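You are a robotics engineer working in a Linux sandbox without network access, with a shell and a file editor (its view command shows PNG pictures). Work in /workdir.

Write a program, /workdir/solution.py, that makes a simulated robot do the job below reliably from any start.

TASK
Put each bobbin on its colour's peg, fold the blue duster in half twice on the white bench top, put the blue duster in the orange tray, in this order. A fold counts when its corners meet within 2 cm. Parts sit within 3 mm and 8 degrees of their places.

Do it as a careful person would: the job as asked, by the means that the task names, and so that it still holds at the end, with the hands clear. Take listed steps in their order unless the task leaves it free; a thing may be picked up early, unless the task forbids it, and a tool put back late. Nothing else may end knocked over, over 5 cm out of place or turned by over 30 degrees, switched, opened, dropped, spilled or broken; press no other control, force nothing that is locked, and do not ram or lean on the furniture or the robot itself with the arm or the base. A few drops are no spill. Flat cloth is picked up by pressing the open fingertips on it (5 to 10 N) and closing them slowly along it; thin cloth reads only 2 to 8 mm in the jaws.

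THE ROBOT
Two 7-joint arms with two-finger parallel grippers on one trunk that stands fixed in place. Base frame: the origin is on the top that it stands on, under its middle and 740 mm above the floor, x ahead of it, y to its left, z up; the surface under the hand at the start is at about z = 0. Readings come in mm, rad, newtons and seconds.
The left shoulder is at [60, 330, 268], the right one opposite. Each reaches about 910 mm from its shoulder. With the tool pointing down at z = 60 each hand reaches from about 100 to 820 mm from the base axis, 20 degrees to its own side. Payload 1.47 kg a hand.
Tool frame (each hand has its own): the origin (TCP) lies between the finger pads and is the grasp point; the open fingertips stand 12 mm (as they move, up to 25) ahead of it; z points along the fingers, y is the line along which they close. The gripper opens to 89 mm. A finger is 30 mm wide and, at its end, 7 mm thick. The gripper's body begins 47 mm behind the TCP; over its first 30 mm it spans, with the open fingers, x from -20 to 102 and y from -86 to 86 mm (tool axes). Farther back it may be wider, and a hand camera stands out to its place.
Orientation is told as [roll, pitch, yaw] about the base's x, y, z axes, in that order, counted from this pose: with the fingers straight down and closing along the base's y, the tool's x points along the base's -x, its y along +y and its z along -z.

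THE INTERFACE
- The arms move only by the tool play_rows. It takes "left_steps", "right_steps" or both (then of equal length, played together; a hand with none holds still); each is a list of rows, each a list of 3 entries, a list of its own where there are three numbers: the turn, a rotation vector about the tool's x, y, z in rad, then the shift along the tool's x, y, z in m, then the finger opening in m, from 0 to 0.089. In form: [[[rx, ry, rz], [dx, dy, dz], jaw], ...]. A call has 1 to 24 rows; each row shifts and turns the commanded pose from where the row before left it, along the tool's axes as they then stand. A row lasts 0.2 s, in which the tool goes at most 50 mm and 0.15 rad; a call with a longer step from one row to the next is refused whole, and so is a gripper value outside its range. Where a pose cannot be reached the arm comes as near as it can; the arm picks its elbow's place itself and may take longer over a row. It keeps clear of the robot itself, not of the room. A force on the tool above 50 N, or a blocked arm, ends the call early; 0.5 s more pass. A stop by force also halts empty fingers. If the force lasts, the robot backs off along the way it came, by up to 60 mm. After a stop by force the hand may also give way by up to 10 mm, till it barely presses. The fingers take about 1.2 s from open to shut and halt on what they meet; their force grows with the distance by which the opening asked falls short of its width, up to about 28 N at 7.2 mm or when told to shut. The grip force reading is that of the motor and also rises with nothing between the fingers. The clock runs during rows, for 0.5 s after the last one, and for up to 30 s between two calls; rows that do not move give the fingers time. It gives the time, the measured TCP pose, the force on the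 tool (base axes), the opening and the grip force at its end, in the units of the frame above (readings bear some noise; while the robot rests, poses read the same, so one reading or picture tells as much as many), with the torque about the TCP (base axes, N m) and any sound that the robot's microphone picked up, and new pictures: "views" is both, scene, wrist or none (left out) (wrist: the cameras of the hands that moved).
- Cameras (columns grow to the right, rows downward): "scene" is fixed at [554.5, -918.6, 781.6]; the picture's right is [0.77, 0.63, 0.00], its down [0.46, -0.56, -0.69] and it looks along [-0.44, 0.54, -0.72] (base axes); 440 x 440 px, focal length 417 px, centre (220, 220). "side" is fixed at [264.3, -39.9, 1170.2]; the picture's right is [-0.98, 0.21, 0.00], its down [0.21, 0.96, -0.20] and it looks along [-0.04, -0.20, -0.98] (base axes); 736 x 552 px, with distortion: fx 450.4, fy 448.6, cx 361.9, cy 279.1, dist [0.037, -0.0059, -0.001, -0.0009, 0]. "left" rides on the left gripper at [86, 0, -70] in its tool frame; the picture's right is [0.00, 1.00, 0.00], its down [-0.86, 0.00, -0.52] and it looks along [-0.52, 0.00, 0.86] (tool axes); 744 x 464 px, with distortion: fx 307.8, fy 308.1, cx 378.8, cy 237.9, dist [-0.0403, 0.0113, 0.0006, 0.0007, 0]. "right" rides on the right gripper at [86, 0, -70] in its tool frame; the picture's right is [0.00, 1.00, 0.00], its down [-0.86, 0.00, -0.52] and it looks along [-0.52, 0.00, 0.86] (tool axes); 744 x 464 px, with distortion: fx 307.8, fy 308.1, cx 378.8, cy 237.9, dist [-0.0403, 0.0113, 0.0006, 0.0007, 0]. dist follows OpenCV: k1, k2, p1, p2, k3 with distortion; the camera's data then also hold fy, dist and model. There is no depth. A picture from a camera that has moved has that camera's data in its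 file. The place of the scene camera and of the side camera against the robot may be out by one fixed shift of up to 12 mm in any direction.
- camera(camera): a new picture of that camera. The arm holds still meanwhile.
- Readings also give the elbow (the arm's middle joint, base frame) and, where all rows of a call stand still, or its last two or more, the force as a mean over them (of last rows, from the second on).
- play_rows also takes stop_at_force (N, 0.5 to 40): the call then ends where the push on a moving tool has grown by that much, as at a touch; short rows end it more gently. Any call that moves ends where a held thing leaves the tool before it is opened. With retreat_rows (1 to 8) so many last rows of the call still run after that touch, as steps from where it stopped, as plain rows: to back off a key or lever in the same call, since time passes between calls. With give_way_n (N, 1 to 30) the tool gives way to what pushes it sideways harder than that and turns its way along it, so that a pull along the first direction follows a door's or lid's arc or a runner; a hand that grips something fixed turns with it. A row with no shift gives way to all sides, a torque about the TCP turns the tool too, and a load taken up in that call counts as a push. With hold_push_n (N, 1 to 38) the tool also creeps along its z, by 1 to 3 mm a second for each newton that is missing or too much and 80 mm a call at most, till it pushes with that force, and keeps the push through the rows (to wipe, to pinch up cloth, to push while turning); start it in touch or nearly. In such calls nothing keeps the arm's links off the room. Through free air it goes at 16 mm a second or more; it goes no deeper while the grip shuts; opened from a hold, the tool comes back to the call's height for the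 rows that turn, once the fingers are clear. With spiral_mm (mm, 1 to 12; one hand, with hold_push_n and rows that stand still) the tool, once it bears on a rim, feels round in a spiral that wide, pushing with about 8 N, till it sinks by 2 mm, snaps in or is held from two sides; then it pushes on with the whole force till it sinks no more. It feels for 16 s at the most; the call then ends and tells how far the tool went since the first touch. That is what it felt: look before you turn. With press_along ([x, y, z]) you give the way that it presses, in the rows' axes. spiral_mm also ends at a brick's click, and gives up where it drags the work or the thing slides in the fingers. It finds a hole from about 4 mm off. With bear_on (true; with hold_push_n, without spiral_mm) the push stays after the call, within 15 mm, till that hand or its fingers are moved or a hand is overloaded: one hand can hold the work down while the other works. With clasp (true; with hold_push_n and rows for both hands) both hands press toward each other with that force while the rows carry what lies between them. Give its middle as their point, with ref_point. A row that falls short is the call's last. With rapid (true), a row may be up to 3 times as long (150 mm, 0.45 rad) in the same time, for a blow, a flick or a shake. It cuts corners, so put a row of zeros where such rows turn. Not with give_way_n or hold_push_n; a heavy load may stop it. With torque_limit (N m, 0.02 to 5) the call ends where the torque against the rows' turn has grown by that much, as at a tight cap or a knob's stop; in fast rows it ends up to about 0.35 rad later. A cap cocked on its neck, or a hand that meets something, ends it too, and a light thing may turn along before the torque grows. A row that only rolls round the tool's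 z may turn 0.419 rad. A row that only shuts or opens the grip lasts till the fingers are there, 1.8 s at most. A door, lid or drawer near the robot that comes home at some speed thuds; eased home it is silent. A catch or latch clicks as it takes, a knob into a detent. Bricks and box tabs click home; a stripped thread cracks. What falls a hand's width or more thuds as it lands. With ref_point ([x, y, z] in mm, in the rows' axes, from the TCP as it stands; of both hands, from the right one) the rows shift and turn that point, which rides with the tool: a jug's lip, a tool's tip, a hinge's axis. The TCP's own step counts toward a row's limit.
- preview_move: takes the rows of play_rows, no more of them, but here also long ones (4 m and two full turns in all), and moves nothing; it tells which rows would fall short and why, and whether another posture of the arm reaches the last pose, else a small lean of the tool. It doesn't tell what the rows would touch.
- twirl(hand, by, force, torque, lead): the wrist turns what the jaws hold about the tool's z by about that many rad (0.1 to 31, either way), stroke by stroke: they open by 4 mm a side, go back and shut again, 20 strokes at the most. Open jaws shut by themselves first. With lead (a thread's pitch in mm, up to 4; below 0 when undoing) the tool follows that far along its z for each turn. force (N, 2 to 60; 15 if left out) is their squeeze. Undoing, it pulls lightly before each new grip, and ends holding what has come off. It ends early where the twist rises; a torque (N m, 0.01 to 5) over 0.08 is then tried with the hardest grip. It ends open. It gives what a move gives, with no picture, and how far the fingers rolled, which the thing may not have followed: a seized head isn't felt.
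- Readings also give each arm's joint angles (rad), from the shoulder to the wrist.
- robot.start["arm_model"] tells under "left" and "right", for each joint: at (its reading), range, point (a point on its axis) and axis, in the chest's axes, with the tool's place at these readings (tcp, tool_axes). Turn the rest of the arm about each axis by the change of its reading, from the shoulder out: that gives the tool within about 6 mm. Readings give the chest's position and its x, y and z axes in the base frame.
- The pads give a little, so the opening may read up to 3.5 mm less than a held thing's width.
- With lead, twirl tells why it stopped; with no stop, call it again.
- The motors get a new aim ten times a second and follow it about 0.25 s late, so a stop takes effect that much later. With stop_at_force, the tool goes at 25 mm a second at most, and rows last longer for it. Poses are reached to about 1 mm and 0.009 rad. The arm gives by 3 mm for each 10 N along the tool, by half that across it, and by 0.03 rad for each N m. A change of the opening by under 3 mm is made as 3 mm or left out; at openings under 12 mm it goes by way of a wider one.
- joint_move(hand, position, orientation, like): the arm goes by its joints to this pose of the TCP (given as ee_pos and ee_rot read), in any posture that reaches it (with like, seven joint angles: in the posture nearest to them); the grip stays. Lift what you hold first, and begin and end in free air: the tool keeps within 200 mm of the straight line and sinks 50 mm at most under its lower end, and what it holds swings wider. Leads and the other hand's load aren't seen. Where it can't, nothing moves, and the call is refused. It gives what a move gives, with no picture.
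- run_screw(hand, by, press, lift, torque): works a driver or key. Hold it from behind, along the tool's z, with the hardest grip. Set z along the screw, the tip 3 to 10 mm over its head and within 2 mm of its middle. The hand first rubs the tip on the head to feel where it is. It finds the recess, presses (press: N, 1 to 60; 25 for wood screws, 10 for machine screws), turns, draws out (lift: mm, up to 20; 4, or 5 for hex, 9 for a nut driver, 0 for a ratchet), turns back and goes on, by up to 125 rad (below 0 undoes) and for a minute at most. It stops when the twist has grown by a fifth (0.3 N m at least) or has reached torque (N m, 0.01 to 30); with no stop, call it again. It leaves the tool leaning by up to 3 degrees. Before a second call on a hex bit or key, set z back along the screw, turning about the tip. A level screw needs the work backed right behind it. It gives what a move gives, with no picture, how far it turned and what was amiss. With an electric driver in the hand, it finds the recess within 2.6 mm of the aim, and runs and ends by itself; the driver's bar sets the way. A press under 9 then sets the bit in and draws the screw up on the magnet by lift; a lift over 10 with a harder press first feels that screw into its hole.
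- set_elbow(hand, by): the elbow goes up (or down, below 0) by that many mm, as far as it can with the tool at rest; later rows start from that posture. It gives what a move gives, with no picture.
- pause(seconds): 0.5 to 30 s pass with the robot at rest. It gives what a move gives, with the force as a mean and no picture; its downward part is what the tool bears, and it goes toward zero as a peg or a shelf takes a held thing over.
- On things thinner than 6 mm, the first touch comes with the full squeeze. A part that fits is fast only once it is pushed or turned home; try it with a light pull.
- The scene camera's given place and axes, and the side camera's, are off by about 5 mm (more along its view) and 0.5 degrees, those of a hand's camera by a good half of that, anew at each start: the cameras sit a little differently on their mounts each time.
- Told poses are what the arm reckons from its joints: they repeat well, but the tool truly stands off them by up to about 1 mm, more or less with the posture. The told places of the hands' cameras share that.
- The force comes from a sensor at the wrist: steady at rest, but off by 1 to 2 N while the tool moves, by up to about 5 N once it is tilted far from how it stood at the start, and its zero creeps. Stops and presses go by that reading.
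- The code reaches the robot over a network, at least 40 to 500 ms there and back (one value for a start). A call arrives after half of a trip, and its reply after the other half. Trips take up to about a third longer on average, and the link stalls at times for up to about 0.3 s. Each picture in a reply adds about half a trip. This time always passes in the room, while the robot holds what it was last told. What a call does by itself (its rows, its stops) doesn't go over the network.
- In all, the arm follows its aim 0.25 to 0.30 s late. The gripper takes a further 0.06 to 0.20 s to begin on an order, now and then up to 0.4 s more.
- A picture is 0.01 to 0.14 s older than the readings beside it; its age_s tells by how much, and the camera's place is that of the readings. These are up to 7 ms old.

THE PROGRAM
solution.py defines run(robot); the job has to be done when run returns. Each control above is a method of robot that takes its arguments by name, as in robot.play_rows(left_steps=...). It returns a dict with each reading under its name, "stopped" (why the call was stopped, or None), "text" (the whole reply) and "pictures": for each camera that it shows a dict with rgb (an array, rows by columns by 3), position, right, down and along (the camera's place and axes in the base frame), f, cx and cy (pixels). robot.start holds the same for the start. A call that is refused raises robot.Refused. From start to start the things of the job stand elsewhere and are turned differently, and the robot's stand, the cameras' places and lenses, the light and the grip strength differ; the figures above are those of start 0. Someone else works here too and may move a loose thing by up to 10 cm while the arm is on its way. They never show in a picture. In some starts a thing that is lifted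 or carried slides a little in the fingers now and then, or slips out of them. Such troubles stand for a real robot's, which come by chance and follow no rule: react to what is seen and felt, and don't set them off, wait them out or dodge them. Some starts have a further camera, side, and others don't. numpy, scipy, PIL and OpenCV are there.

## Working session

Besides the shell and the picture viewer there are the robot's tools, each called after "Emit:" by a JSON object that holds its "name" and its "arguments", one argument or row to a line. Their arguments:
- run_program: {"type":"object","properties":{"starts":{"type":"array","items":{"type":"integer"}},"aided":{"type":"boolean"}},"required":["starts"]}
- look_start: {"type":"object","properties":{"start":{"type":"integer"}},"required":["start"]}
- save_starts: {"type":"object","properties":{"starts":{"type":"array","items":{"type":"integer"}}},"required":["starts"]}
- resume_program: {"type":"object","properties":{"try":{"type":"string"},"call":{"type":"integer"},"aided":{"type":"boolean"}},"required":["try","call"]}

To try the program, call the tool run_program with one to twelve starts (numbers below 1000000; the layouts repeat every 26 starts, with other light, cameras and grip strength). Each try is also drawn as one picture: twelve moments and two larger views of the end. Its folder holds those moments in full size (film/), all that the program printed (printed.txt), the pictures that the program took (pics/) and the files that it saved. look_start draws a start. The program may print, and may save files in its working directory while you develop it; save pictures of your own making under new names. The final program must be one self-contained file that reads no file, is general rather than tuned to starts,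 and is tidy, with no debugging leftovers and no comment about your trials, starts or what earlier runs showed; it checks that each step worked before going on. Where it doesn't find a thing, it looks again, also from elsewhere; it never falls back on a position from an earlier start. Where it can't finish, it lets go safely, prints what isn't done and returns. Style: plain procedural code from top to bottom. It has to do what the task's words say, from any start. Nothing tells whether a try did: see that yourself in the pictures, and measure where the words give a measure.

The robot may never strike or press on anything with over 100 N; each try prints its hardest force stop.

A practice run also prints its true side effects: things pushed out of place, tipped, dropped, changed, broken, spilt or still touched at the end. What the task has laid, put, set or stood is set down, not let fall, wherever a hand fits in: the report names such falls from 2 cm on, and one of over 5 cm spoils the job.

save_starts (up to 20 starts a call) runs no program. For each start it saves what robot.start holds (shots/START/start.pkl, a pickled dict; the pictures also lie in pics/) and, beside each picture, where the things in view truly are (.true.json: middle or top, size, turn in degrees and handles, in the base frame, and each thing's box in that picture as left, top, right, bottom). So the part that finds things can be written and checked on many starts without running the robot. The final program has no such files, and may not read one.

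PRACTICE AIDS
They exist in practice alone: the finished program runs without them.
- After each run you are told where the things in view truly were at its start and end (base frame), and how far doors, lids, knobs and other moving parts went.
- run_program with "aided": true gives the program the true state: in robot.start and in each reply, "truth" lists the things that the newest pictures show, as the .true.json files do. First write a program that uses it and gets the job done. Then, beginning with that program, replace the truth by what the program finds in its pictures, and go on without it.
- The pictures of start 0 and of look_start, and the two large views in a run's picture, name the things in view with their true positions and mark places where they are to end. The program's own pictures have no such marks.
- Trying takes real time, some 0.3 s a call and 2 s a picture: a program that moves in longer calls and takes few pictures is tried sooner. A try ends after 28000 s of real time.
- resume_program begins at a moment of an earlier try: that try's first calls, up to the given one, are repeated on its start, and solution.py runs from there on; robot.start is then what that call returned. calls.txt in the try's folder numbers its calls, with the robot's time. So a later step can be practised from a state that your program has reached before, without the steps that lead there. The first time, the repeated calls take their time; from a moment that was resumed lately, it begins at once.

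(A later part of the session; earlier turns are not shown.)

```bash
cd /workdir && cat src/40_cloth_see.py src/90_main.py dev/prelude.py dev/e9.py dev/x1.py dev/x3.py build.py
```

```text
# ---------------------------------------------------------------- duster and tray in pictures

def disc(diameter):
    return cv2.getStructuringElement(cv2.MORPH_ELLIPSE, (int(diameter) | 1,) * 2)


def see_duster(view, level=3.0, cell=1.5):
    """The duster's outline (counter-clockwise, a point every 1.5 mm), stripes and corners; None if it is not seen."""
    xy = grid((20, -950), (now["front"] + 120, 750), cell)
    colours, seen = sample(view, xy, level)
    red, green, blue = np.moveaxis(np.log(np.maximum(balanced(view, colours), 0.02)), -1, 0)
    tint, chill = (cv2.GaussianBlur(blue - other, (0, 0), 0.7) for other in (red, green))
    eye, free = view["place"], seen.copy()
    for height in (PLATE_TOP, PLATE_TOP + BOBBIN_HEIGHT):
        scale = (eye[2] - level) / (eye[2] - height)
        free &= np.linalg.norm(xy - eye[:2] - scale * (peg_of("blue") - eye[:2]), axis=2) > DISC_RADIUS * scale + 2
    dark = cv2.morphologyEx((free & (tint > 0.26) & (chill > 0.12)).astype(np.uint8), cv2.MORPH_OPEN, disc(2))
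    distance = cell * cv2.distanceTransform(1 - dark, cv2.DIST_L2, 3)
    bench = seen & (distance > 15) & (distance < 45) & (green > -0.6) & (np.abs(tint) < 0.15)
    if not bench.any():
        return None
    pale = free & (distance < 13) & (tint > np.median(tint[bench]) + 0.1) & (chill > np.median(chill[bench]) + 0.055)
    mask = cv2.morphologyEx(cv2.morphologyEx(dark | pale, cv2.MORPH_OPEN, disc(2)), cv2.MORPH_CLOSE, disc(8 / cell))
    contour = max(cv2.findContours(mask, cv2.RETR_EXTERNAL, cv2.CHAIN_APPROX_NONE)[0], key=cv2.contourArea, default=None)
    if contour is None or cv2.contourArea(contour) * cell ** 2 < 1500:
        return None
    cells = contour[::1 if cv2.contourArea(contour[..., ::-1].copy(), True) > 0 else -1, 0, ::-1]
    points = ndimage.gaussian_filter1d(xy[tuple(cells.T)], 0.8, axis=0, mode="wrap")
    lengths = np.concatenate([[0], np.cumsum(np.linalg.norm(np.diff(points, axis=0), axis=1))])
    stations = np.arange(0, lengths[-1], 1.5)
    outline = np.column_stack([np.interp(stations, lengths, c) for c in points.T])
    hidden = cv2.dilate((~seen).astype(np.uint8), disc(10 / cell))[tuple(cells.T)]
    slopes = (cv2.Sobel(tint, cv2.CV_32F, 0, 1) + 1j * cv2.Sobel(tint, cv2.CV_32F, 1, 0)) ** 2
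    inner = cv2.erode(mask, disc(8 / cell)) > 0
    duster = {"outline": outline, "hidden": np.interp(stations, lengths, hidden) > 0,
              "inner": xy[inner], "slopes": slopes[inner], "area": cv2.contourArea(outline.astype(np.float32))}
    duster["middle"] = duster["inner"].mean(axis=0) if inner.any() else outline.mean(axis=0)
    duster["corners"] = sorted(find_corners(duster), key=lambda corner: -corner["score"])
    return duster


def edge_from(points):
    """Fits the edge along points that lead away from a corner: a point on it, its direction and its visible length."""
    near = points[3:19]
    middle = near.mean(axis=0)
    direction = np.linalg.svd(near - middle)[2][0]
    direction *= np.sign(direction @ (near[-1] - near[0]))
    chords = points[8:] - points[:-8]
    astray = (chords @ direction < 0.8 * np.linalg.norm(chords, axis=1)) & (np.arange(len(chords)) > 2)
    return middle, direction, 1.5 * (np.argmax(astray) + 5 if astray.any() else len(points))


def find_corners(duster):
    """The outline's points; a point scores near 1 if it is sharp, square and in line with the stripes, as a true corner is."""
    outline = duster["outline"]
    before, after = outline - np.roll(outline, 10, axis=0), np.roll(outline, -10, axis=0) - outline
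    bends = wrap(np.degrees(np.arctan2(after[:, 1], after[:, 0]) - np.arctan2(before[:, 1], before[:, 0])))
    for i in np.flatnonzero((bends > 40) & (bends == ndimage.maximum_filter1d(bends, 21, mode="wrap"))):
        if duster["hidden"].take(np.arange(i - 14, i + 15), mode="wrap").any():
            continue
        middles, edges, lengths = zip(*(edge_from(outline.take(i + way * np.arange(80), axis=0, mode="wrap")) for way in (1, -1)))
        opening = wrap(heading(edges[1]) - heading(edges[0]))
        tip = outline[i]
        if 30 < opening < 150:
            tip = middles[0] + edges[0] * np.linalg.solve(np.column_stack([edges[0], -edges[1]]), middles[1] - middles[0])[0]
        blunt = norm(tip - outline[i])
        slopes = duster["slopes"][np.linalg.norm(duster["inner"] - outline[i], axis=1) < 42]
        stripes = np.degrees(np.angle(slopes.sum())) / 2
        askew = np.mean([abs(wrap(4 * (heading(edge) - stripes))) / 4 for edge in edges])
        score = np.exp(-((opening - 90) / 25) ** 2 - (askew / 16) ** 2 - (max(blunt - 2.5, 0) / 2.5) ** 2)
        yield {"tip": tip if blunt < 6 else outline[i], "edges": edges, "lengths": lengths, "score": float(score),
               "inward": unit(unit(after[i]) - unit(before[i])) if score < 0.2 else unit(edges[0] + edges[1]),
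               "index": i, "why": (opening, askew, blunt)}


def hem_between(duster, first, second):
    """How much of the shorter way round the outline between two corners is a straight hem, from 0 to 1."""
    count = len(duster["outline"])
    steps = (second["index"] - first["index"] + count // 2) % count - count // 2
    points = duster["outline"].take(first["index"] + np.arange(0, steps, 12 * np.sign(steps)), axis=0, mode="wrap")
    in_line = []
    for a, b in zip(points, points[2:]):
        slopes = duster["slopes"][np.linalg.norm(duster["inner"] - (a + b) / 2, axis=1) < 28]
        in_line.append(abs(wrap(4 * heading(b - a) - 2 * np.degrees(np.angle(slopes.sum())))) < 60)
    return np.mean(in_line) * (1.5 * abs(steps) < 1.2 * norm(first["tip"] - second["tip"]))


def side_along(duster, direction):
    """The length of the duster's side that runs in a direction, told by the stripes."""
    crosses = abs(wrap(2 * heading(direction) - np.degrees(np.angle(duster["slopes"].sum())))) < 90
    return ACROSS_STRIPES if crosses else ALONG_STRIPES


def hem_middle(duster, corner, way):
    """The point half a side round the outline from a corner, and the way inward from there; None if that is no flat hem."""
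    marks = duster["outline"].take(corner["index"] + way * np.arange(0, 150, 12), axis=0, mode="wrap")
    marks[0] = corner["tip"]
    lengths = np.concatenate([[0], np.cumsum(np.linalg.norm(np.diff(marks, axis=0), axis=1))])
    half = side_along(duster, marks[8] - marks[0]) / 2
    before, middle, beyond = (vec(*(np.interp(half + offset, lengths, c) for c in marks.T)) for offset in (-45, 0, 20))
    straight = norm(middle - marks[0]) / half
    hem = hem_between(duster, corner, {"index": corner["index"] + way * 140, "tip": marks[-1]})
    trace("hem", corner["tip"], corner["score"], middle, half, straight, hem, heading(beyond - before))
    along = unit(beyond - before)
    return (middle, way * across(along)) if straight > 0.975 and hem > 0.7 else None


def hem_middles(duster):
    """Where to pinch the left and the right hem for the first fold; None unless they lie flat from the front corners on."""
    corners = [corner for corner in duster["corners"] if corner["score"] > 0.3 and corner["tip"][0] > duster["middle"][0]]
    for left, right in itertools.permutations(corners, 2):
        span = left["tip"] - right["tip"]
        if duster["area"] > 0.55 * DUSTER ** 2 and DUSTER - 70 < span[1] and norm(span) < DUSTER + 25:
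            pinches = [hem_middle(duster, left, 1), hem_middle(duster, right, -1)]
            if all(pinches):
                return pinches
    return None


def quadrangle_of(duster):
    """The four corners of a squarish outline: front left, front right, back right, back left."""
    facing = wrap(4 * cv2.minAreaRect(duster["outline"].astype(np.float32))[2]) / 4
    return np.array([duster["outline"][(duster["outline"] @ toward(facing + turn)).argmax()] for turn in (45, -45, -135, 135)])


def see_tray(view):
    """The tray's middle and turn, if all of it is in the picture; else None."""
    xy = grid((-50, -600), (now["front"] + 50, 800), 3.0)
    colours, seen = sample(view, xy, TRAY_RIM)
    mask = cv2.morphologyEx((colour_fit(balanced(view, colours), "copper") * seen > 0.4).astype(np.uint8), cv2.MORPH_OPEN, disc(2))
    contour = max(cv2.findContours(mask, cv2.RETR_EXTERNAL, cv2.CHAIN_APPROX_NONE)[0], key=cv2.contourArea, default=None)
    if contour is None:
        return None
    middle, size, turn = cv2.minAreaRect(xy[contour[:, 0, 1], contour[:, 0, 0]].astype(np.float32))
    trace("tray", middle, size, turn)
    return vec(*middle, wrap(4 * turn) / 4) if np.all(np.abs(np.array(size) - 2 * TRAY_HALF) < 25) else None


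# ---------------------------------------------------------------- the job

def begin(robot):
    now.clear()
    now.update({"robot": robot, "reading": robot.start, "front": 500.0, "seated": [], "failed": [], "missed": [],
                "pairs in a row": 0, "tray": vec(300, 200, 0)})
    read_arm_model(robot.start)
    for hand in HANDS:
        now[hand + " jaw"], now[hand + " camera"] = min(gap_of(hand), OPEN), np.zeros(6)


def run(robot):
    begin(robot)
    try:
        hand = survey()
        put_bobbins(hand)
        go(hand, jaw=OPEN)
        keep('bobbins')
        fold_duster()
    except GiveUp as reason:
        trace("GAVE UP", reason)
        print("Not done:", reason)


import time as _time, pickle as _pickle
np.set_printoptions(precision=1, suppress=True, linewidth=200)
_T0 = _time.time()
def _fmt(a):
    if isinstance(a, (float, np.floating)): return f"{a:.2f}"
    if isinstance(a, (tuple, list)): return "(" + ", ".join(_fmt(b) for b in a) + ")"
    if isinstance(a, dict): return "{" + ", ".join(f"{k}: {_fmt(b)}" for k, b in a.items()) + "}"
    return str(a)
def trace(*a):
    if a[0][0] == '?' and not a[1]: return
    with open('log.txt', 'a') as f:
        print(f"[{now['reading']['clock']:.0f}|{_time.time()-_T0:.0f}|c{_N[0]}]", *[_fmt(b) for b in a], file=f)
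_N = [0]
_PIC = [0]
_CLOCK = [0]
_STATES = []
_TRUTH = {}
class Spy:
    def __init__(self, robot): self.r = robot; self.start = robot.start; self.Refused = robot.Refused; self.note(robot.start)
    def note(self, r):
        for t in (r.get('truth') or []): _TRUTH[t['name']] = t
    def __getattr__(self, name):
        f = getattr(self.r, name)
        def g(*a, **k):
            r = f(*a, **k); _N[0] += 1; self.note(r)
            if r.get('stopped') and 'as much as was asked' not in str(r['stopped']):
                trace("STOPPED", name, r['stopped'][:110], *[r.get(h + x) for h in HANDS for x in ('_ee_pos', '_contact_force', '_joint angles')])
            if name == 'camera':
                _PIC[0] += 1
                with open('cams.txt', 'a') as c: print(_PIC[0], _N[0], k['camera'], gap_of('left'), gap_of('right'), file=c)
            if 'clock' in r: _CLOCK[0] = r['clock']
            return r
        return g
def truth_log(tag, colour):
    t = _TRUTH.get(colour + ' wire bobbin')
    if t: trace("   truth", tag, t['centre'], t.get('tilt'), "peg", peg_of(colour), "H", _TRUTH['bobbin holder']['centre'], _TRUTH['bobbin holder']['yaw'])
_begin = begin
def begin(robot): _begin(Spy(robot))
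def cloth_truth():
    now["robot"].camera(camera="side")
    return _TRUTH.get('blue duster')
def cloth_log(tag, duster=None, scene=False):
    if duster: trace("   seen", 'pic', _PIC[0], 'area %.2f' % (duster['area'] / DUSTER ** 2), [(c['tip'].round().astype(int).tolist(), round(c['score'], 2)) for c in duster['corners'][:4]])
    if 'truth' not in now["robot"].start: return
    if not duster: now["robot"].camera(camera="scene")
    d = _TRUTH.get('blue duster')
    trace("   cloth", tag, np.array(d['own_corners']).round().astype(int).tolist(), d['lies_open'], 'top', int(d['top_z']),
          *[f"{h[0]}={(place_of(h) + 25 * axes_of(h)[:, 2]).round().astype(int).tolist()}/{gap_of(h)}" for h in HANDS if now[h + ' jaw'] < 70])
def keep(tag):
    with open(f'state_{tag}.pkl', 'wb') as f:
        _pickle.dump({'_clock': _CLOCK[0], '_tag': tag, **{k: v for k, v in now.items() if k not in ('robot', 'reading', 'survey')}}, f)
    trace("KEPT", tag, _CLOCK[0])
def restore():
    import base64, zlib
    clock = now['reading']['clock']
    if clock < 1: return None
    states = [_pickle.loads(zlib.decompress(base64.b64decode(s))) for s in _STATES]
    state = min(states, key=lambda s: abs(s['_clock'] - clock))
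    trace("RESTORED", state['_tag'], state['_clock'], clock)
    now.update({k: v for k, v in state.items() if k[0] != '_'})
    return state['_tag']
def guard(f):
    def run(robot):
        try:
            f(robot)
        except Exception:
            import traceback
            trace("CRASH", traceback.format_exc())
    return run
def adopt():
    for hand in HANDS:
        now[hand + " jaw"] = 0.0 if gap_of(hand) < 12 else min(gap_of(hand), OPEN)
        yaw = heading(-across(axes_of(hand)[:2, 1])); outward = heading(place_of(hand)[:2] - foot(hand)) + 180
        now[hand + " yaw"] = outward + wrap(yaw - outward)
def loop(folds, rounds):
    for _ in range(rounds):
        duster = find_duster()
        ok = folds and is_folded(duster, folds)
        keep(f"folds{folds}_{_}")
        if folds == 0:
            pinches = hem_middles(duster)
            if pinches: folds += fold_first(duster, pinches)
            else: spread(duster)
        elif folds == 1: folds += fold_again(duster)
        elif in_tray(duster): return
        elif lay_in_tray(duster): now["duster y"] = now["tray"][1]
        put_down()
@guard
def run(robot):
    begin(robot); restore(); adopt()
    spread_out((grip_of("left") - grip_of("right"))[1] / 2 - 5, {h: now[h + " yaw"] for h in HANDS})
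    put_down()
    loop(0, 2)
    find_duster(); keep("end")
def corners_true():
    now["robot"].camera(camera="scene"); return np.array(_TRUTH['blue duster']['own_corners'], float)
def trial(hand, mode, jaw, push, rows, inside=15, i=0, j=1):
    c = corners_true(); along = unit((c[i] - c[j])[:2]); inward = across(along); mid = (c[i] + c[j])[:2] / 2
    length = norm(c[i] - c[j])
    go(hand, at(place_of(hand), 100))
    d = see_duster(look(hand)); near = d["outline"][np.abs((d["outline"] - mid) @ along) < 10]; mid = mid + inward * ((near - mid) @ inward).min()
    xy = mid + (inside if mode == "P" else jaw / 2 - 8) * inward
    axes = pointing(heading(inward) % 360 - (0 if mode == "P" else 90))
    go(hand, at(xy, 42), axes, jaw, least=3)
    go(hand, at(xy, 5), axes, step=5.0, stop_at_force=3)
    go(hand, least=2, hold_push_n=push)
    go(hand, jaw=0.0, least=rows, hold_push_n=push)
    f = now["reading"][hand + "_contact_force"][2]; low = place_of(hand); g0 = gap_of(hand)
    go(hand, low + 12 * UP, step=9.0); look(hand)
    c = corners_true(); tip = place_of(hand) + 25 * axes_of(hand)[:, 2]
    a, b = norm(c[i] - tip), norm(c[j] - tip)
    trace("trial", mode, jaw, push, rows, "len", round(length), "off", round((low[:2] - xy) @ along, 1), "F", f, "gap", g0, gap_of(hand), "e", round(a - b), "g", round(391 - a - b))
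    go(hand, low, step=6.0)
    go(hand, jaw=jaw if mode == "X" else 88.0, least=8, hold_push_n=5)
    go(hand, at(low, 50))
@guard
def run(robot):
    begin(robot); restore(); adopt()
    travel("right", vec(450, -260, 118), pointing(180))
    for t in TRIALS: trial("right", *t)
TRIALS = [("P", 60, 7, 10), ("P", 75, 7, 12), ("P", 60, 10, 10), ("P", 88, 10, 14), ("P", 44, 10, 10), ("P", 75, 10, 20), ("P", 60, 5, 10), ("P", 75, 10, 6)]
import sys, glob, re
src = ''.join(open(f).read() for f in sorted(glob.glob('/workdir/src/*.py')))
if sys.argv[1:] == ['final']:
    import ast
    drop = set()
    for node in ast.walk(ast.parse(src)):
        if isinstance(node, ast.Expr) and isinstance(node.value, ast.Call) and getattr(node.value.func, 'id', '') in ('trace', 'truth_log', 'keep', 'cloth_log'):
            drop |= set(range(node.lineno, node.end_lineno + 1))
    src = ''.join(l for i, l in enumerate(src.splitlines(True), 1) if i not in drop)
else:
    src += open('/workdir/dev/prelude.py').read() + ''.join('\n' + open(f).read() for f in sys.argv[1:] if f.endswith('.py'))
    import pickle, zlib, base64, os
    for f in sys.argv[1:]:
        if f.endswith('.pkl'):
            s = pickle.load(open(f, 'rb')); s.pop('room', None)
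            calls = [l.split() for l in open(os.path.dirname(f) + '/calls.txt') if l[0].isdigit()]
            if '_clock' not in s:
                tag = os.path.basename(f)[6:-4]
                line = [l for l in open(os.path.dirname(f) + '/log.txt') if 'KEPT ' + tag in l][0]
                t = float(line[1:].split('|')[0])
                s['_tag'], s['_clock'] = tag, max(float(c[1]) for c in calls if float(c[1]) < t + 0.8)
            print(f, 'call', [(c[0], c[1], c[3]) for c in calls if abs(float(c[1]) - s['_clock']) < 0.25])
            src += '_STATES.append(%r)\n' % base64.b64encode(zlib.compress(pickle.dumps(s))).decode()
compile(src, 'solution.py', 'exec')
open('/workdir/solution.py', 'w').write(src)
print(len(src.splitlines()), 'lines')
```

```bash
cd /workdir && cat src/30_bobbins.py
```

```text
# ---------------------------------------------------------------- looking about

def side_of(hand):
    return 1 if hand == "left" else -1


def rise(hand, height):
    if place_of(hand)[2] < height - 5:
        go(hand, at(place_of(hand), height))


def park(hand):
    """Takes an empty hand out of the way, high over its own side of the bench."""
    rise(hand, 110)
    for azimuth, height in ((20, 400), (45, 400), (0, 450)):
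        azimuth *= side_of(hand)
        if travel(hand, at(foot(hand) + 340 * toward(azimuth), height), pointing(azimuth + 180)):
            return


def lookouts(hand):
    """Views of the bench from high up, from one place after another."""
    rise(hand, 110)
    for azimuth, reach, height, pitch in ((20, 380, 380, 12), (75, 380, 380, 12), (-35, 380, 380, 12),
                                          (-65, 380, 330, 0), (0, 300, 280, -5), (50, 450, 280, 5), (100, 300, 300, 0)):
        azimuth *= side_of(hand)
        if travel(hand, at(foot(hand) + reach * toward(azimuth), height), pointing(azimuth + 180, pitch)):
            yield look(hand)


def look_at(hand, xy, distance, turn=0.0, aside=0.0):
    """A view of a place on the bench, with the camera turned from its outer side by about that much; or None."""
    for lean, twist in itertools.product((0.0, 15.0, 30.0), (1.0, 0.6)):
        yaw = heading(xy - foot(hand)) + 180 + turn * twist
        axes = pointing(yaw, 22 - lean)
        sight = unit(axes @ vec(-0.39, 0, 0.92))
        place = at(xy + aside * across(toward(yaw)), 0) - distance * sight - axes @ vec(86, 0, -70)
        place[2] = max(place[2], HOVER)
        if travel(hand, place, axes):
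            return look(hand)
    return None


def survey():
    """Finds the bench's front edge and the holder, and picks the hand for the bobbins."""
    for hand in HANDS:
        park(hand)
    for hand in HANDS[::-1]:
        views = []
        for view in lookouts(hand):
            views.append(view)
            front, length = max((bench_edge(v, 0, 1, (300, -900), (750, 900)) for v in views), key=lambda e: e[1])
            view["holder"] = search_holder(view, foot(hand) - (200, 520), foot(hand) + (420, 520), cell=4.0)
            pose, colours, score = max((v["holder"] for v in views), key=lambda h: h[2])
            trace("survey", hand, front, length, view["holder"])
            if len(views) >= 3 and length > 250 and score > 0.5:
                now.update({"front": front - 8, "holder": pose, "colours": colours, "survey": views})
                return min(HANDS, key=lambda h: norm(foot(h) - pose[:2]))
        park(hand)
    raise GiveUp("the bobbin holder is not in sight")


def track_holder(view):
    """Brings the holder's pose up to date from a view; tells whether it was seen."""
    pose, count = fit_holder(view, now["holder"], (3.0, 1.5))
    if count < 110:
        rough, _, score = search_holder(view, now["holder"][:2] - 130, now["holder"][:2] + 130, now["colours"], now["seated"])
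        other, other_count = fit_holder(view, rough)
        if score > 0.3 and other_count > count + 10:
            pose, count = other, other_count
    trace("holder", pose, count)
    if count >= 60:
        now["holder"] = vec(*pose[:2], now["holder"][2] + wrap(pose[2] - now["holder"][2]))
    return count >= 60


def find_holder(hand):
    views = (look_at(hand, now["holder"][:2], distance) for distance in (280, 380))
    if not any(view and track_holder(view) for view in itertools.chain(views, lookouts(hand))):
        raise GiveUp("the bobbin holder is lost from sight")


def calibrate_on_holder(hand):
    """Measures how the hand's camera sits on its mount."""
    for _ in range(3):
        views, poses = [], []
        for distance, turn, aside in ((260, -85, 40), (200, 0, 0), (260, 85, 40)):
            view = look_at(hand, now["holder"][:2], distance, turn, aside)
            if view and track_holder(view):
                views.append(view)
                poses.append(now["holder"])
        if len(views) > 1 and np.ptp(poses, axis=0).max() < 16:
            correction, pose, spread = calibrate(views, poses)
            trace("calibration", correction, pose, spread)
            if spread < 1.2:
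                now[hand + " camera"], now["holder"] = correction, pose
                return
        find_holder(hand)


# ---------------------------------------------------------------- bobbins

def peg_of(colour):
    return peg_places(now["holder"])[now["colours"].index(colour)]


def loose_bobbin(view, colour, low, high):
    """The foot (x, y, z) of an upright bobbin on the bench or the holder's plate, with its score; or None."""
    found = []
    for level in (0.0, PLATE_TOP):
        seen = see_bobbin(view, colour, low, high, level + BOBBIN_HEIGHT)
        if seen and level_at(seen[0]) == level and seen[1] > (0.38 if on_holder(seen[0], 25) else 0.1):
            found.append((at(seen[0], level), seen[1]))
    return max(found, key=lambda f: f[1], default=None)


def bobbin_anywhere(views, colour):
    found = (loose_bobbin(view, colour, (-200, -900), (now["front"], 900)) for view in views)
    return max((f for f in found if f), key=lambda f: f[1], default=(None,))[0]


def obstacles_for(colour):
    loose = [(spot[:2], BOBBIN_RADIUS) for c, spot in now["spots"].items() if c != colour and spot is not None]
    return loose + [(peg_of(c), BOBBIN_RADIUS if c in now["seated"] else BORE_RADIUS) for c in COLOURS]


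def finger_room(xy, axes, obstacles):
    """Room beside the open fingers, and under the camera if that hangs low, at a grip on a bobbin."""
    parts = [xy + side * 38 * axes[:2, 1] for side in (-1, 1)]
    if (axes @ vec(102, 0, -47))[2] < 12:
        parts.append(xy + (axes @ vec(95, 0, -55))[:2])
    return min([norm(part - spot) - radius for part in parts for spot, radius in obstacles] + [32.0])


def hover_posture(hand, place, axes):
    """A posture at hover height from which the hand can sink to a pose; or None."""
    other = other_balls(hand)
    low = posture(hand, place, axes, other)
    high = None if low is None else inverse(hand, at(place, HOVER), axes, low)
    return high if high is not None and clearance(hand, high, other) > 8 else None


def approaches(hand, spot, pitch, obstacles=()):
    """Tool poses and hover postures for taking or setting an upright bobbin, the best first."""
    outward = heading(spot[:2] - foot(hand)) + 180
    merits = {turn: finger_room(spot[:2], pointing(outward + turn, pitch), obstacles) for turn in range(-150, 151, 15)}
    for turn in sorted(merits, key=lambda t: 0.06 * abs(t) - merits[t]):
        place, axes = spot + GRIP_HEIGHT * UP, pointing(outward + turn, pitch)
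        joints = hover_posture(hand, place, axes) if merits[turn] > 12 else None
        if joints is not None:
            yield place, axes, joints


def hover_over(hand, choices):
    """Goes over the first of the poses to which the hand can then sink."""
    for place, axes, joints in itertools.islice(choices, 4):
        if travel(hand, at(place, HOVER), axes, joints, HOVER - 10) and reachable(hand, [(place, axes, None)]):
            return True
        if now["reading"]["stopped"] and gap_of(hand) < 30:
            break
    return False


def holds_bobbin(hand):
    return 33 < gap_of(hand) < 44 and now[hand + " jaw"] == 0


def low_way(hand, colour):
    """Marks that take a gripped bobbin toward its peg just over the bench, as far as the way is free."""
    start, axes, obstacles = place_of(hand) + SKIM * UP, axes_of(hand), obstacles_for(colour)
    ways = []
    for aside in (0, 20, -20, 40, -40, 60, -60):
        direction, joints, end = toward(heading(peg_of(colour) - start[:2]) + aside), joints_of(hand), start
        for place in start + np.arange(12, 500, 12)[:, None] * at(direction, 0):
            joints = inverse(hand, place, axes, joints)
            lifted = None if joints is None else inverse(hand, at(place, HOVER), axes, joints)
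            if (lifted is None or not unfolded(lifted) or clearance(hand, joints) < 15 or on_holder(place[:2], 45)
                    or room_at(place[:2]) < 30 or finger_room(place[:2], axes, obstacles) < 16
                    or min(norm(place[:2] - spot) - radius for spot, radius in obstacles) < BOBBIN_RADIUS + 12):
                break
            end = min(end, place, key=lambda p: norm(p[:2] - peg_of(colour)))
        ways.append([(start, axes, None), (end, axes, None)])
    return min(ways, key=lambda way: norm(way[-1][0][:2] - peg_of(colour)))


def grip_and_lift(hand, place, axes, colour=None):
    """Sinks round a bobbin, grips it and comes up again; one bound for its peg stays low while it can. Tells whether it is held."""
    if not go(hand, place, axes, 60.0, stop_at_force=10):
        go(hand, jaw=0.0)
    if holds_bobbin(hand) and colour:
        way = low_way(hand, colour)
        trace("skim", way[0][0], way[1][0], norm(way[1][0][:2] - peg_of(colour)))
        move({hand: way}, step=20.0, least=2)
        now["spots"][colour] = at(place_of(hand), level_at(place_of(hand)[:2]))
    if not holds_bobbin(hand):
        go(hand, jaw=60.0)
    go(hand, at(place_of(hand), HOVER), axes, step=20.0)
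    trace("lifted", gap_of(hand))
    return holds_bobbin(hand)


def take_bobbin(hand, colour):
    """From the hover, looks at an upright bobbin twice on the way down and takes it. Tells whether it is held."""
    axes = axes_of(hand)
    for tolerance in (14.0, 4.0):
        spot = now["spots"][colour]
        seen = loose_bobbin(look(hand), colour, spot[:2] - 15, spot[:2] + 15)
        trace("take", colour, spot, seen)
        if seen is None or norm(seen[0] - spot) > tolerance:
            rise(hand, HOVER + 60)
            seen = loose_bobbin(look(hand), colour, spot[:2] - 150, spot[:2] + 150)
            now["spots"][colour] = seen and seen[0]
            return False
        now["spots"][colour] = seen[0]
        if tolerance > 5:
            go(hand, seen[0] + (BOBBIN_HEIGHT + 34) * UP, axes, 60.0)
    return grip_and_lift(hand, now["spots"][colour] + GRIP_HEIGHT * UP, axes, colour)


def release_bobbin(hand, opening=53.0):
    go(hand, jaw=opening)
    rise(hand, HOVER)


def seat_bobbin(hand, colour, pitch):
    """Carries the held bobbin to its peg and lowers it to the plate. Tells whether it got down."""
    for _ in range(4):
        if not holds_bobbin(hand) or not hover_over(hand, approaches(hand, at(peg_of(colour), PLATE_TOP), pitch)):
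            return False
        planned, axes = peg_of(colour), axes_of(hand)
        if not track_holder(look(hand)):
            find_holder(hand)
        elif norm(peg_of(colour) - planned) < 12 and holds_bobbin(hand):
            aimed = peg_of(colour)
            go(hand, at(aimed, PEG_TOP + GRIP_HEIGHT + 18), axes)
            if track_holder(look(hand)) and norm(peg_of(colour) - aimed) < 3 and holds_bobbin(hand):
                seat = at(peg_of(colour), PLATE_TOP + GRIP_HEIGHT)
                truth_log("over peg", colour)
                move({hand: [(seat + (PEG_TOP - PLATE_TOP + 12) * UP, axes, None), (seat - 2 * UP, axes, None)]},
                     step=5.0, stop_at_force=8)
                trace("lowered", place_of(hand) - seat, now["reading"][hand + "_contact_force"])
                if 15 < place_of(hand)[2] - seat[2] < PEG_TOP - PLATE_TOP + 3 and holds_bobbin(hand):
                    go(hand, least=3, hold_push_n=8, spiral_mm=5, press_along=(axes.T @ -UP).tolist())
                    trace("spiral", place_of(hand) - seat)
                short = place_of(hand)[2] - seat[2]
                if short < 15 and holds_bobbin(hand):
                    return True
                if short > PEG_TOP - PLATE_TOP - 8:
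                    rise(hand, HOVER)
                    return False
            rise(hand, HOVER)
    return False


def free_spots(hand, colour):
    """Bare places within easy reach of a hand, the roomiest first."""
    xy = grid((100, -800), (now["front"], 800), 25.0).reshape(-1, 2)
    room = np.min([room_at(xy)] + [np.linalg.norm(xy - spot, axis=1) - radius for spot, radius in obstacles_for(colour)], axis=0)
    merit = np.minimum(room, 110) - 0.15 * np.abs(np.linalg.norm(xy - foot(hand), axis=1) - 330)
    return [xy[i] for i in np.argsort(-merit)[:150] if room[i] > 45 and not on_holder(xy[i], 40)]


def set_down(hand, colour, choices):
    """Stands the held bobbin on the bench, by the first of the poses that can be reached."""
    if holds_bobbin(hand) and hover_over(hand, choices) and holds_bobbin(hand):
        go(hand, at(place_of(hand), GRIP_HEIGHT + 25))
        go(hand, at(place_of(hand), 22), step=4.0, stop_at_force=4)
        now["spots"][colour] = at(place_of(hand), 0)
        release_bobbin(hand, 70.0)
    elif holds_bobbin(hand):
        raise GiveUp(f"there is no place to set the {colour} bobbin down")
    else:
        go(hand, jaw=60.0)
        now["spots"][colour] = None


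def helping_hands(hand):
    """The hand and then the other one, with the idle one out of the way."""
    yield hand
    park(hand)
    yield other_hand(hand)


def shift_bobbin(hand, colour):
    """Moves an awkwardly placed bobbin, with either hand, to where the given hand reaches it easily."""
    for helper in helping_hands(hand):
        for pitch in (0, -10, 15, -22, 30):
            if hover_over(helper, approaches(helper, now["spots"][colour], pitch, obstacles_for(colour))):
                if take_bobbin(helper, colour):
                    set_down(helper, colour, (choice for xy in free_spots(hand, colour)[::3]
                                              for choice in approaches(helper, at(xy, 0), pitch, obstacles_for(colour))))
                if helper != hand:
                    park(helper)
                return


def upright_poses(helper, hand, colour, pitch):
    """Poses with room for a hand that leans far over while it stands a bobbin up."""
    obstacles = obstacles_for(colour)
    for xy in free_spots(hand, colour)[::2]:
        for turn in (0, -30, 30, -60, 60, -90, 90):
            axes = pointing(heading(xy - foot(helper)) + 180 + turn, pitch)
            behind = [xy - distance * unit(axes[:2, 2]) for distance in (55, 100, 150)]
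            if all(norm(p - spot) > radius + 88 for p in behind for spot, radius in obstacles) and room_at(behind[0]) > 60:
                joints = hover_posture(helper, at(xy, 26), axes)
                if joints is not None:
                    yield at(xy, 26), axes, joints
                    break


def stand_up(hand, colour, pose):
    """Takes a bobbin that lies on its side by its winding, tips it upright and sets it down."""
    obstacles = obstacles_for(colour)
    for helper in helping_hands(hand):
        for pitch, flip in itertools.product((-8, 5, -16), (0, 180)):
            place, axes = at(pose, level_at(pose[:2]) + 31), pointing(pose[2] + flip, pitch)
            joints = hover_posture(helper, place, axes) if finger_room(pose[:2], axes, obstacles) > 9 else None
            if joints is None or not hover_over(helper, iter([(place, axes, joints)])):
                continue
            go(helper, jaw=60.0)
            seen = see_lying_bobbin(look(helper), colour, pose[:2] - 20, pose[:2] + 20, obstacles)
            trace("stand up", colour, pose, seen)
            if seen is not None and abs(wrap(2 * (seen[2] - pose[2]))) < 60:
                axes = pointing(pose[2] + flip + wrap(2 * (seen[2] - pose[2])) / 2, pitch)
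                place = at(seen, place[2]) - 10 * axes[:, 2] * (1, 1, 0)
                go(helper, at(place, 75), axes)
                if grip_and_lift(helper, place, axes):
                    set_down(helper, colour, upright_poses(helper, hand, colour, min(pitch + 72, 66)))
            if helper != hand:
                park(helper)
            return


def search_bobbin(hand, colour):
    """Looks all over the bench for a bobbin, and sets it upright if it lies on its side."""
    go(hand, jaw=OPEN)
    for view in lookouts(hand):
        now["spots"][colour] = bobbin_anywhere([view], colour)
        if now["spots"][colour] is not None:
            return
        pose = see_lying_bobbin(view, colour, (-200, -900), (now["front"], 900), obstacles_for(colour))
        if pose is not None:
            stand_up(hand, colour, pose)
            return


def is_seated(view, colour):
    top = PLATE_TOP + BOBBIN_HEIGHT
    seen = see_bobbin(view, colour, peg_of(colour) - 10, peg_of(colour) + 10, top)
    trace("seated", colour, seen, peg_of(colour))
    return seen is not None and norm(seen[0] - peg_of(colour)) < 5


def put_bobbin(hand, colour):
    """One attempt at getting a bobbin onto its peg, or into a better place for that."""
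    spot, obstacles = now["spots"][colour], obstacles_for(colour)
    if spot is None or (spot[2] > 0 and norm(spot[:2] - peg_of(colour)) < 10):
        view = look_at(hand, peg_of(colour), 220) if spot is not None else None
        if view and track_holder(view) and is_seated(view, colour):
            now["seated"].append(colour)
        else:
            search_bobbin(hand, colour)
        return
    pitches = sorted((0, -8, -15, -22, -26, 15), key=lambda p: now["failed"].count((colour, p)))
    pitches = (p for p in pitches if any(approaches(hand, at(peg_of(colour), PLATE_TOP), p)))
    pitch = next((p for p in pitches if any(approaches(hand, spot, p, obstacles))), None)
    trace("bobbin", colour, spot, "pitch", pitch)
    if pitch is None or now["failed"].count((colour, pitch)) > 1:
        shift_bobbin(hand, colour)
        now["failed"] = [entry for entry in now["failed"] if entry[0] != colour]
    elif not hover_over(hand, approaches(hand, spot, pitch, obstacles)):
        now["failed"].append((colour, pitch))
    elif take_bobbin(hand, colour):
        spot = now["spots"][colour]
        if seat_bobbin(hand, colour, pitch):
            release_bobbin(hand)
            now["spots"][colour] = at(peg_of(colour), PLATE_TOP)
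            if is_seated(look(hand), colour):
                now["seated"].append(colour)
        else:
            now["failed"] += [(colour, pitch)] * holds_bobbin(hand)
            set_down(hand, colour, approaches(hand, spot, pitch, obstacles))


def turn_of(hand, colour):
    """Pegs close to the arm come first, as the hand leans over the others there; then the bobbins nearest the holder."""
    spot = now["spots"][colour]
    return min(norm(peg_of(colour) - foot(hand)), 165), np.inf if spot is None else norm(spot[:2] - now["holder"][:2])


def put_bobbins(hand):
    calibrate_on_holder(hand)
    views = [{**view, **corrected(view["told"], now[hand + " camera"])} for view in now.pop("survey")]
    now["spots"] = {colour: bobbin_anywhere(views, colour) for colour in COLOURS}
    map_room(views)
    trace("spots", now["spots"])
    for colour in sorted(COLOURS, key=lambda c: turn_of(hand, c)) * 3:
        for _ in range(5):
            if colour not in now["seated"]:
                put_bobbin(hand, colour)
    missing = [colour for colour in COLOURS if colour not in now["seated"]]
    if missing:
        raise GiveUp("these bobbins are not on their pegs: " + ", ".join(missing))
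```

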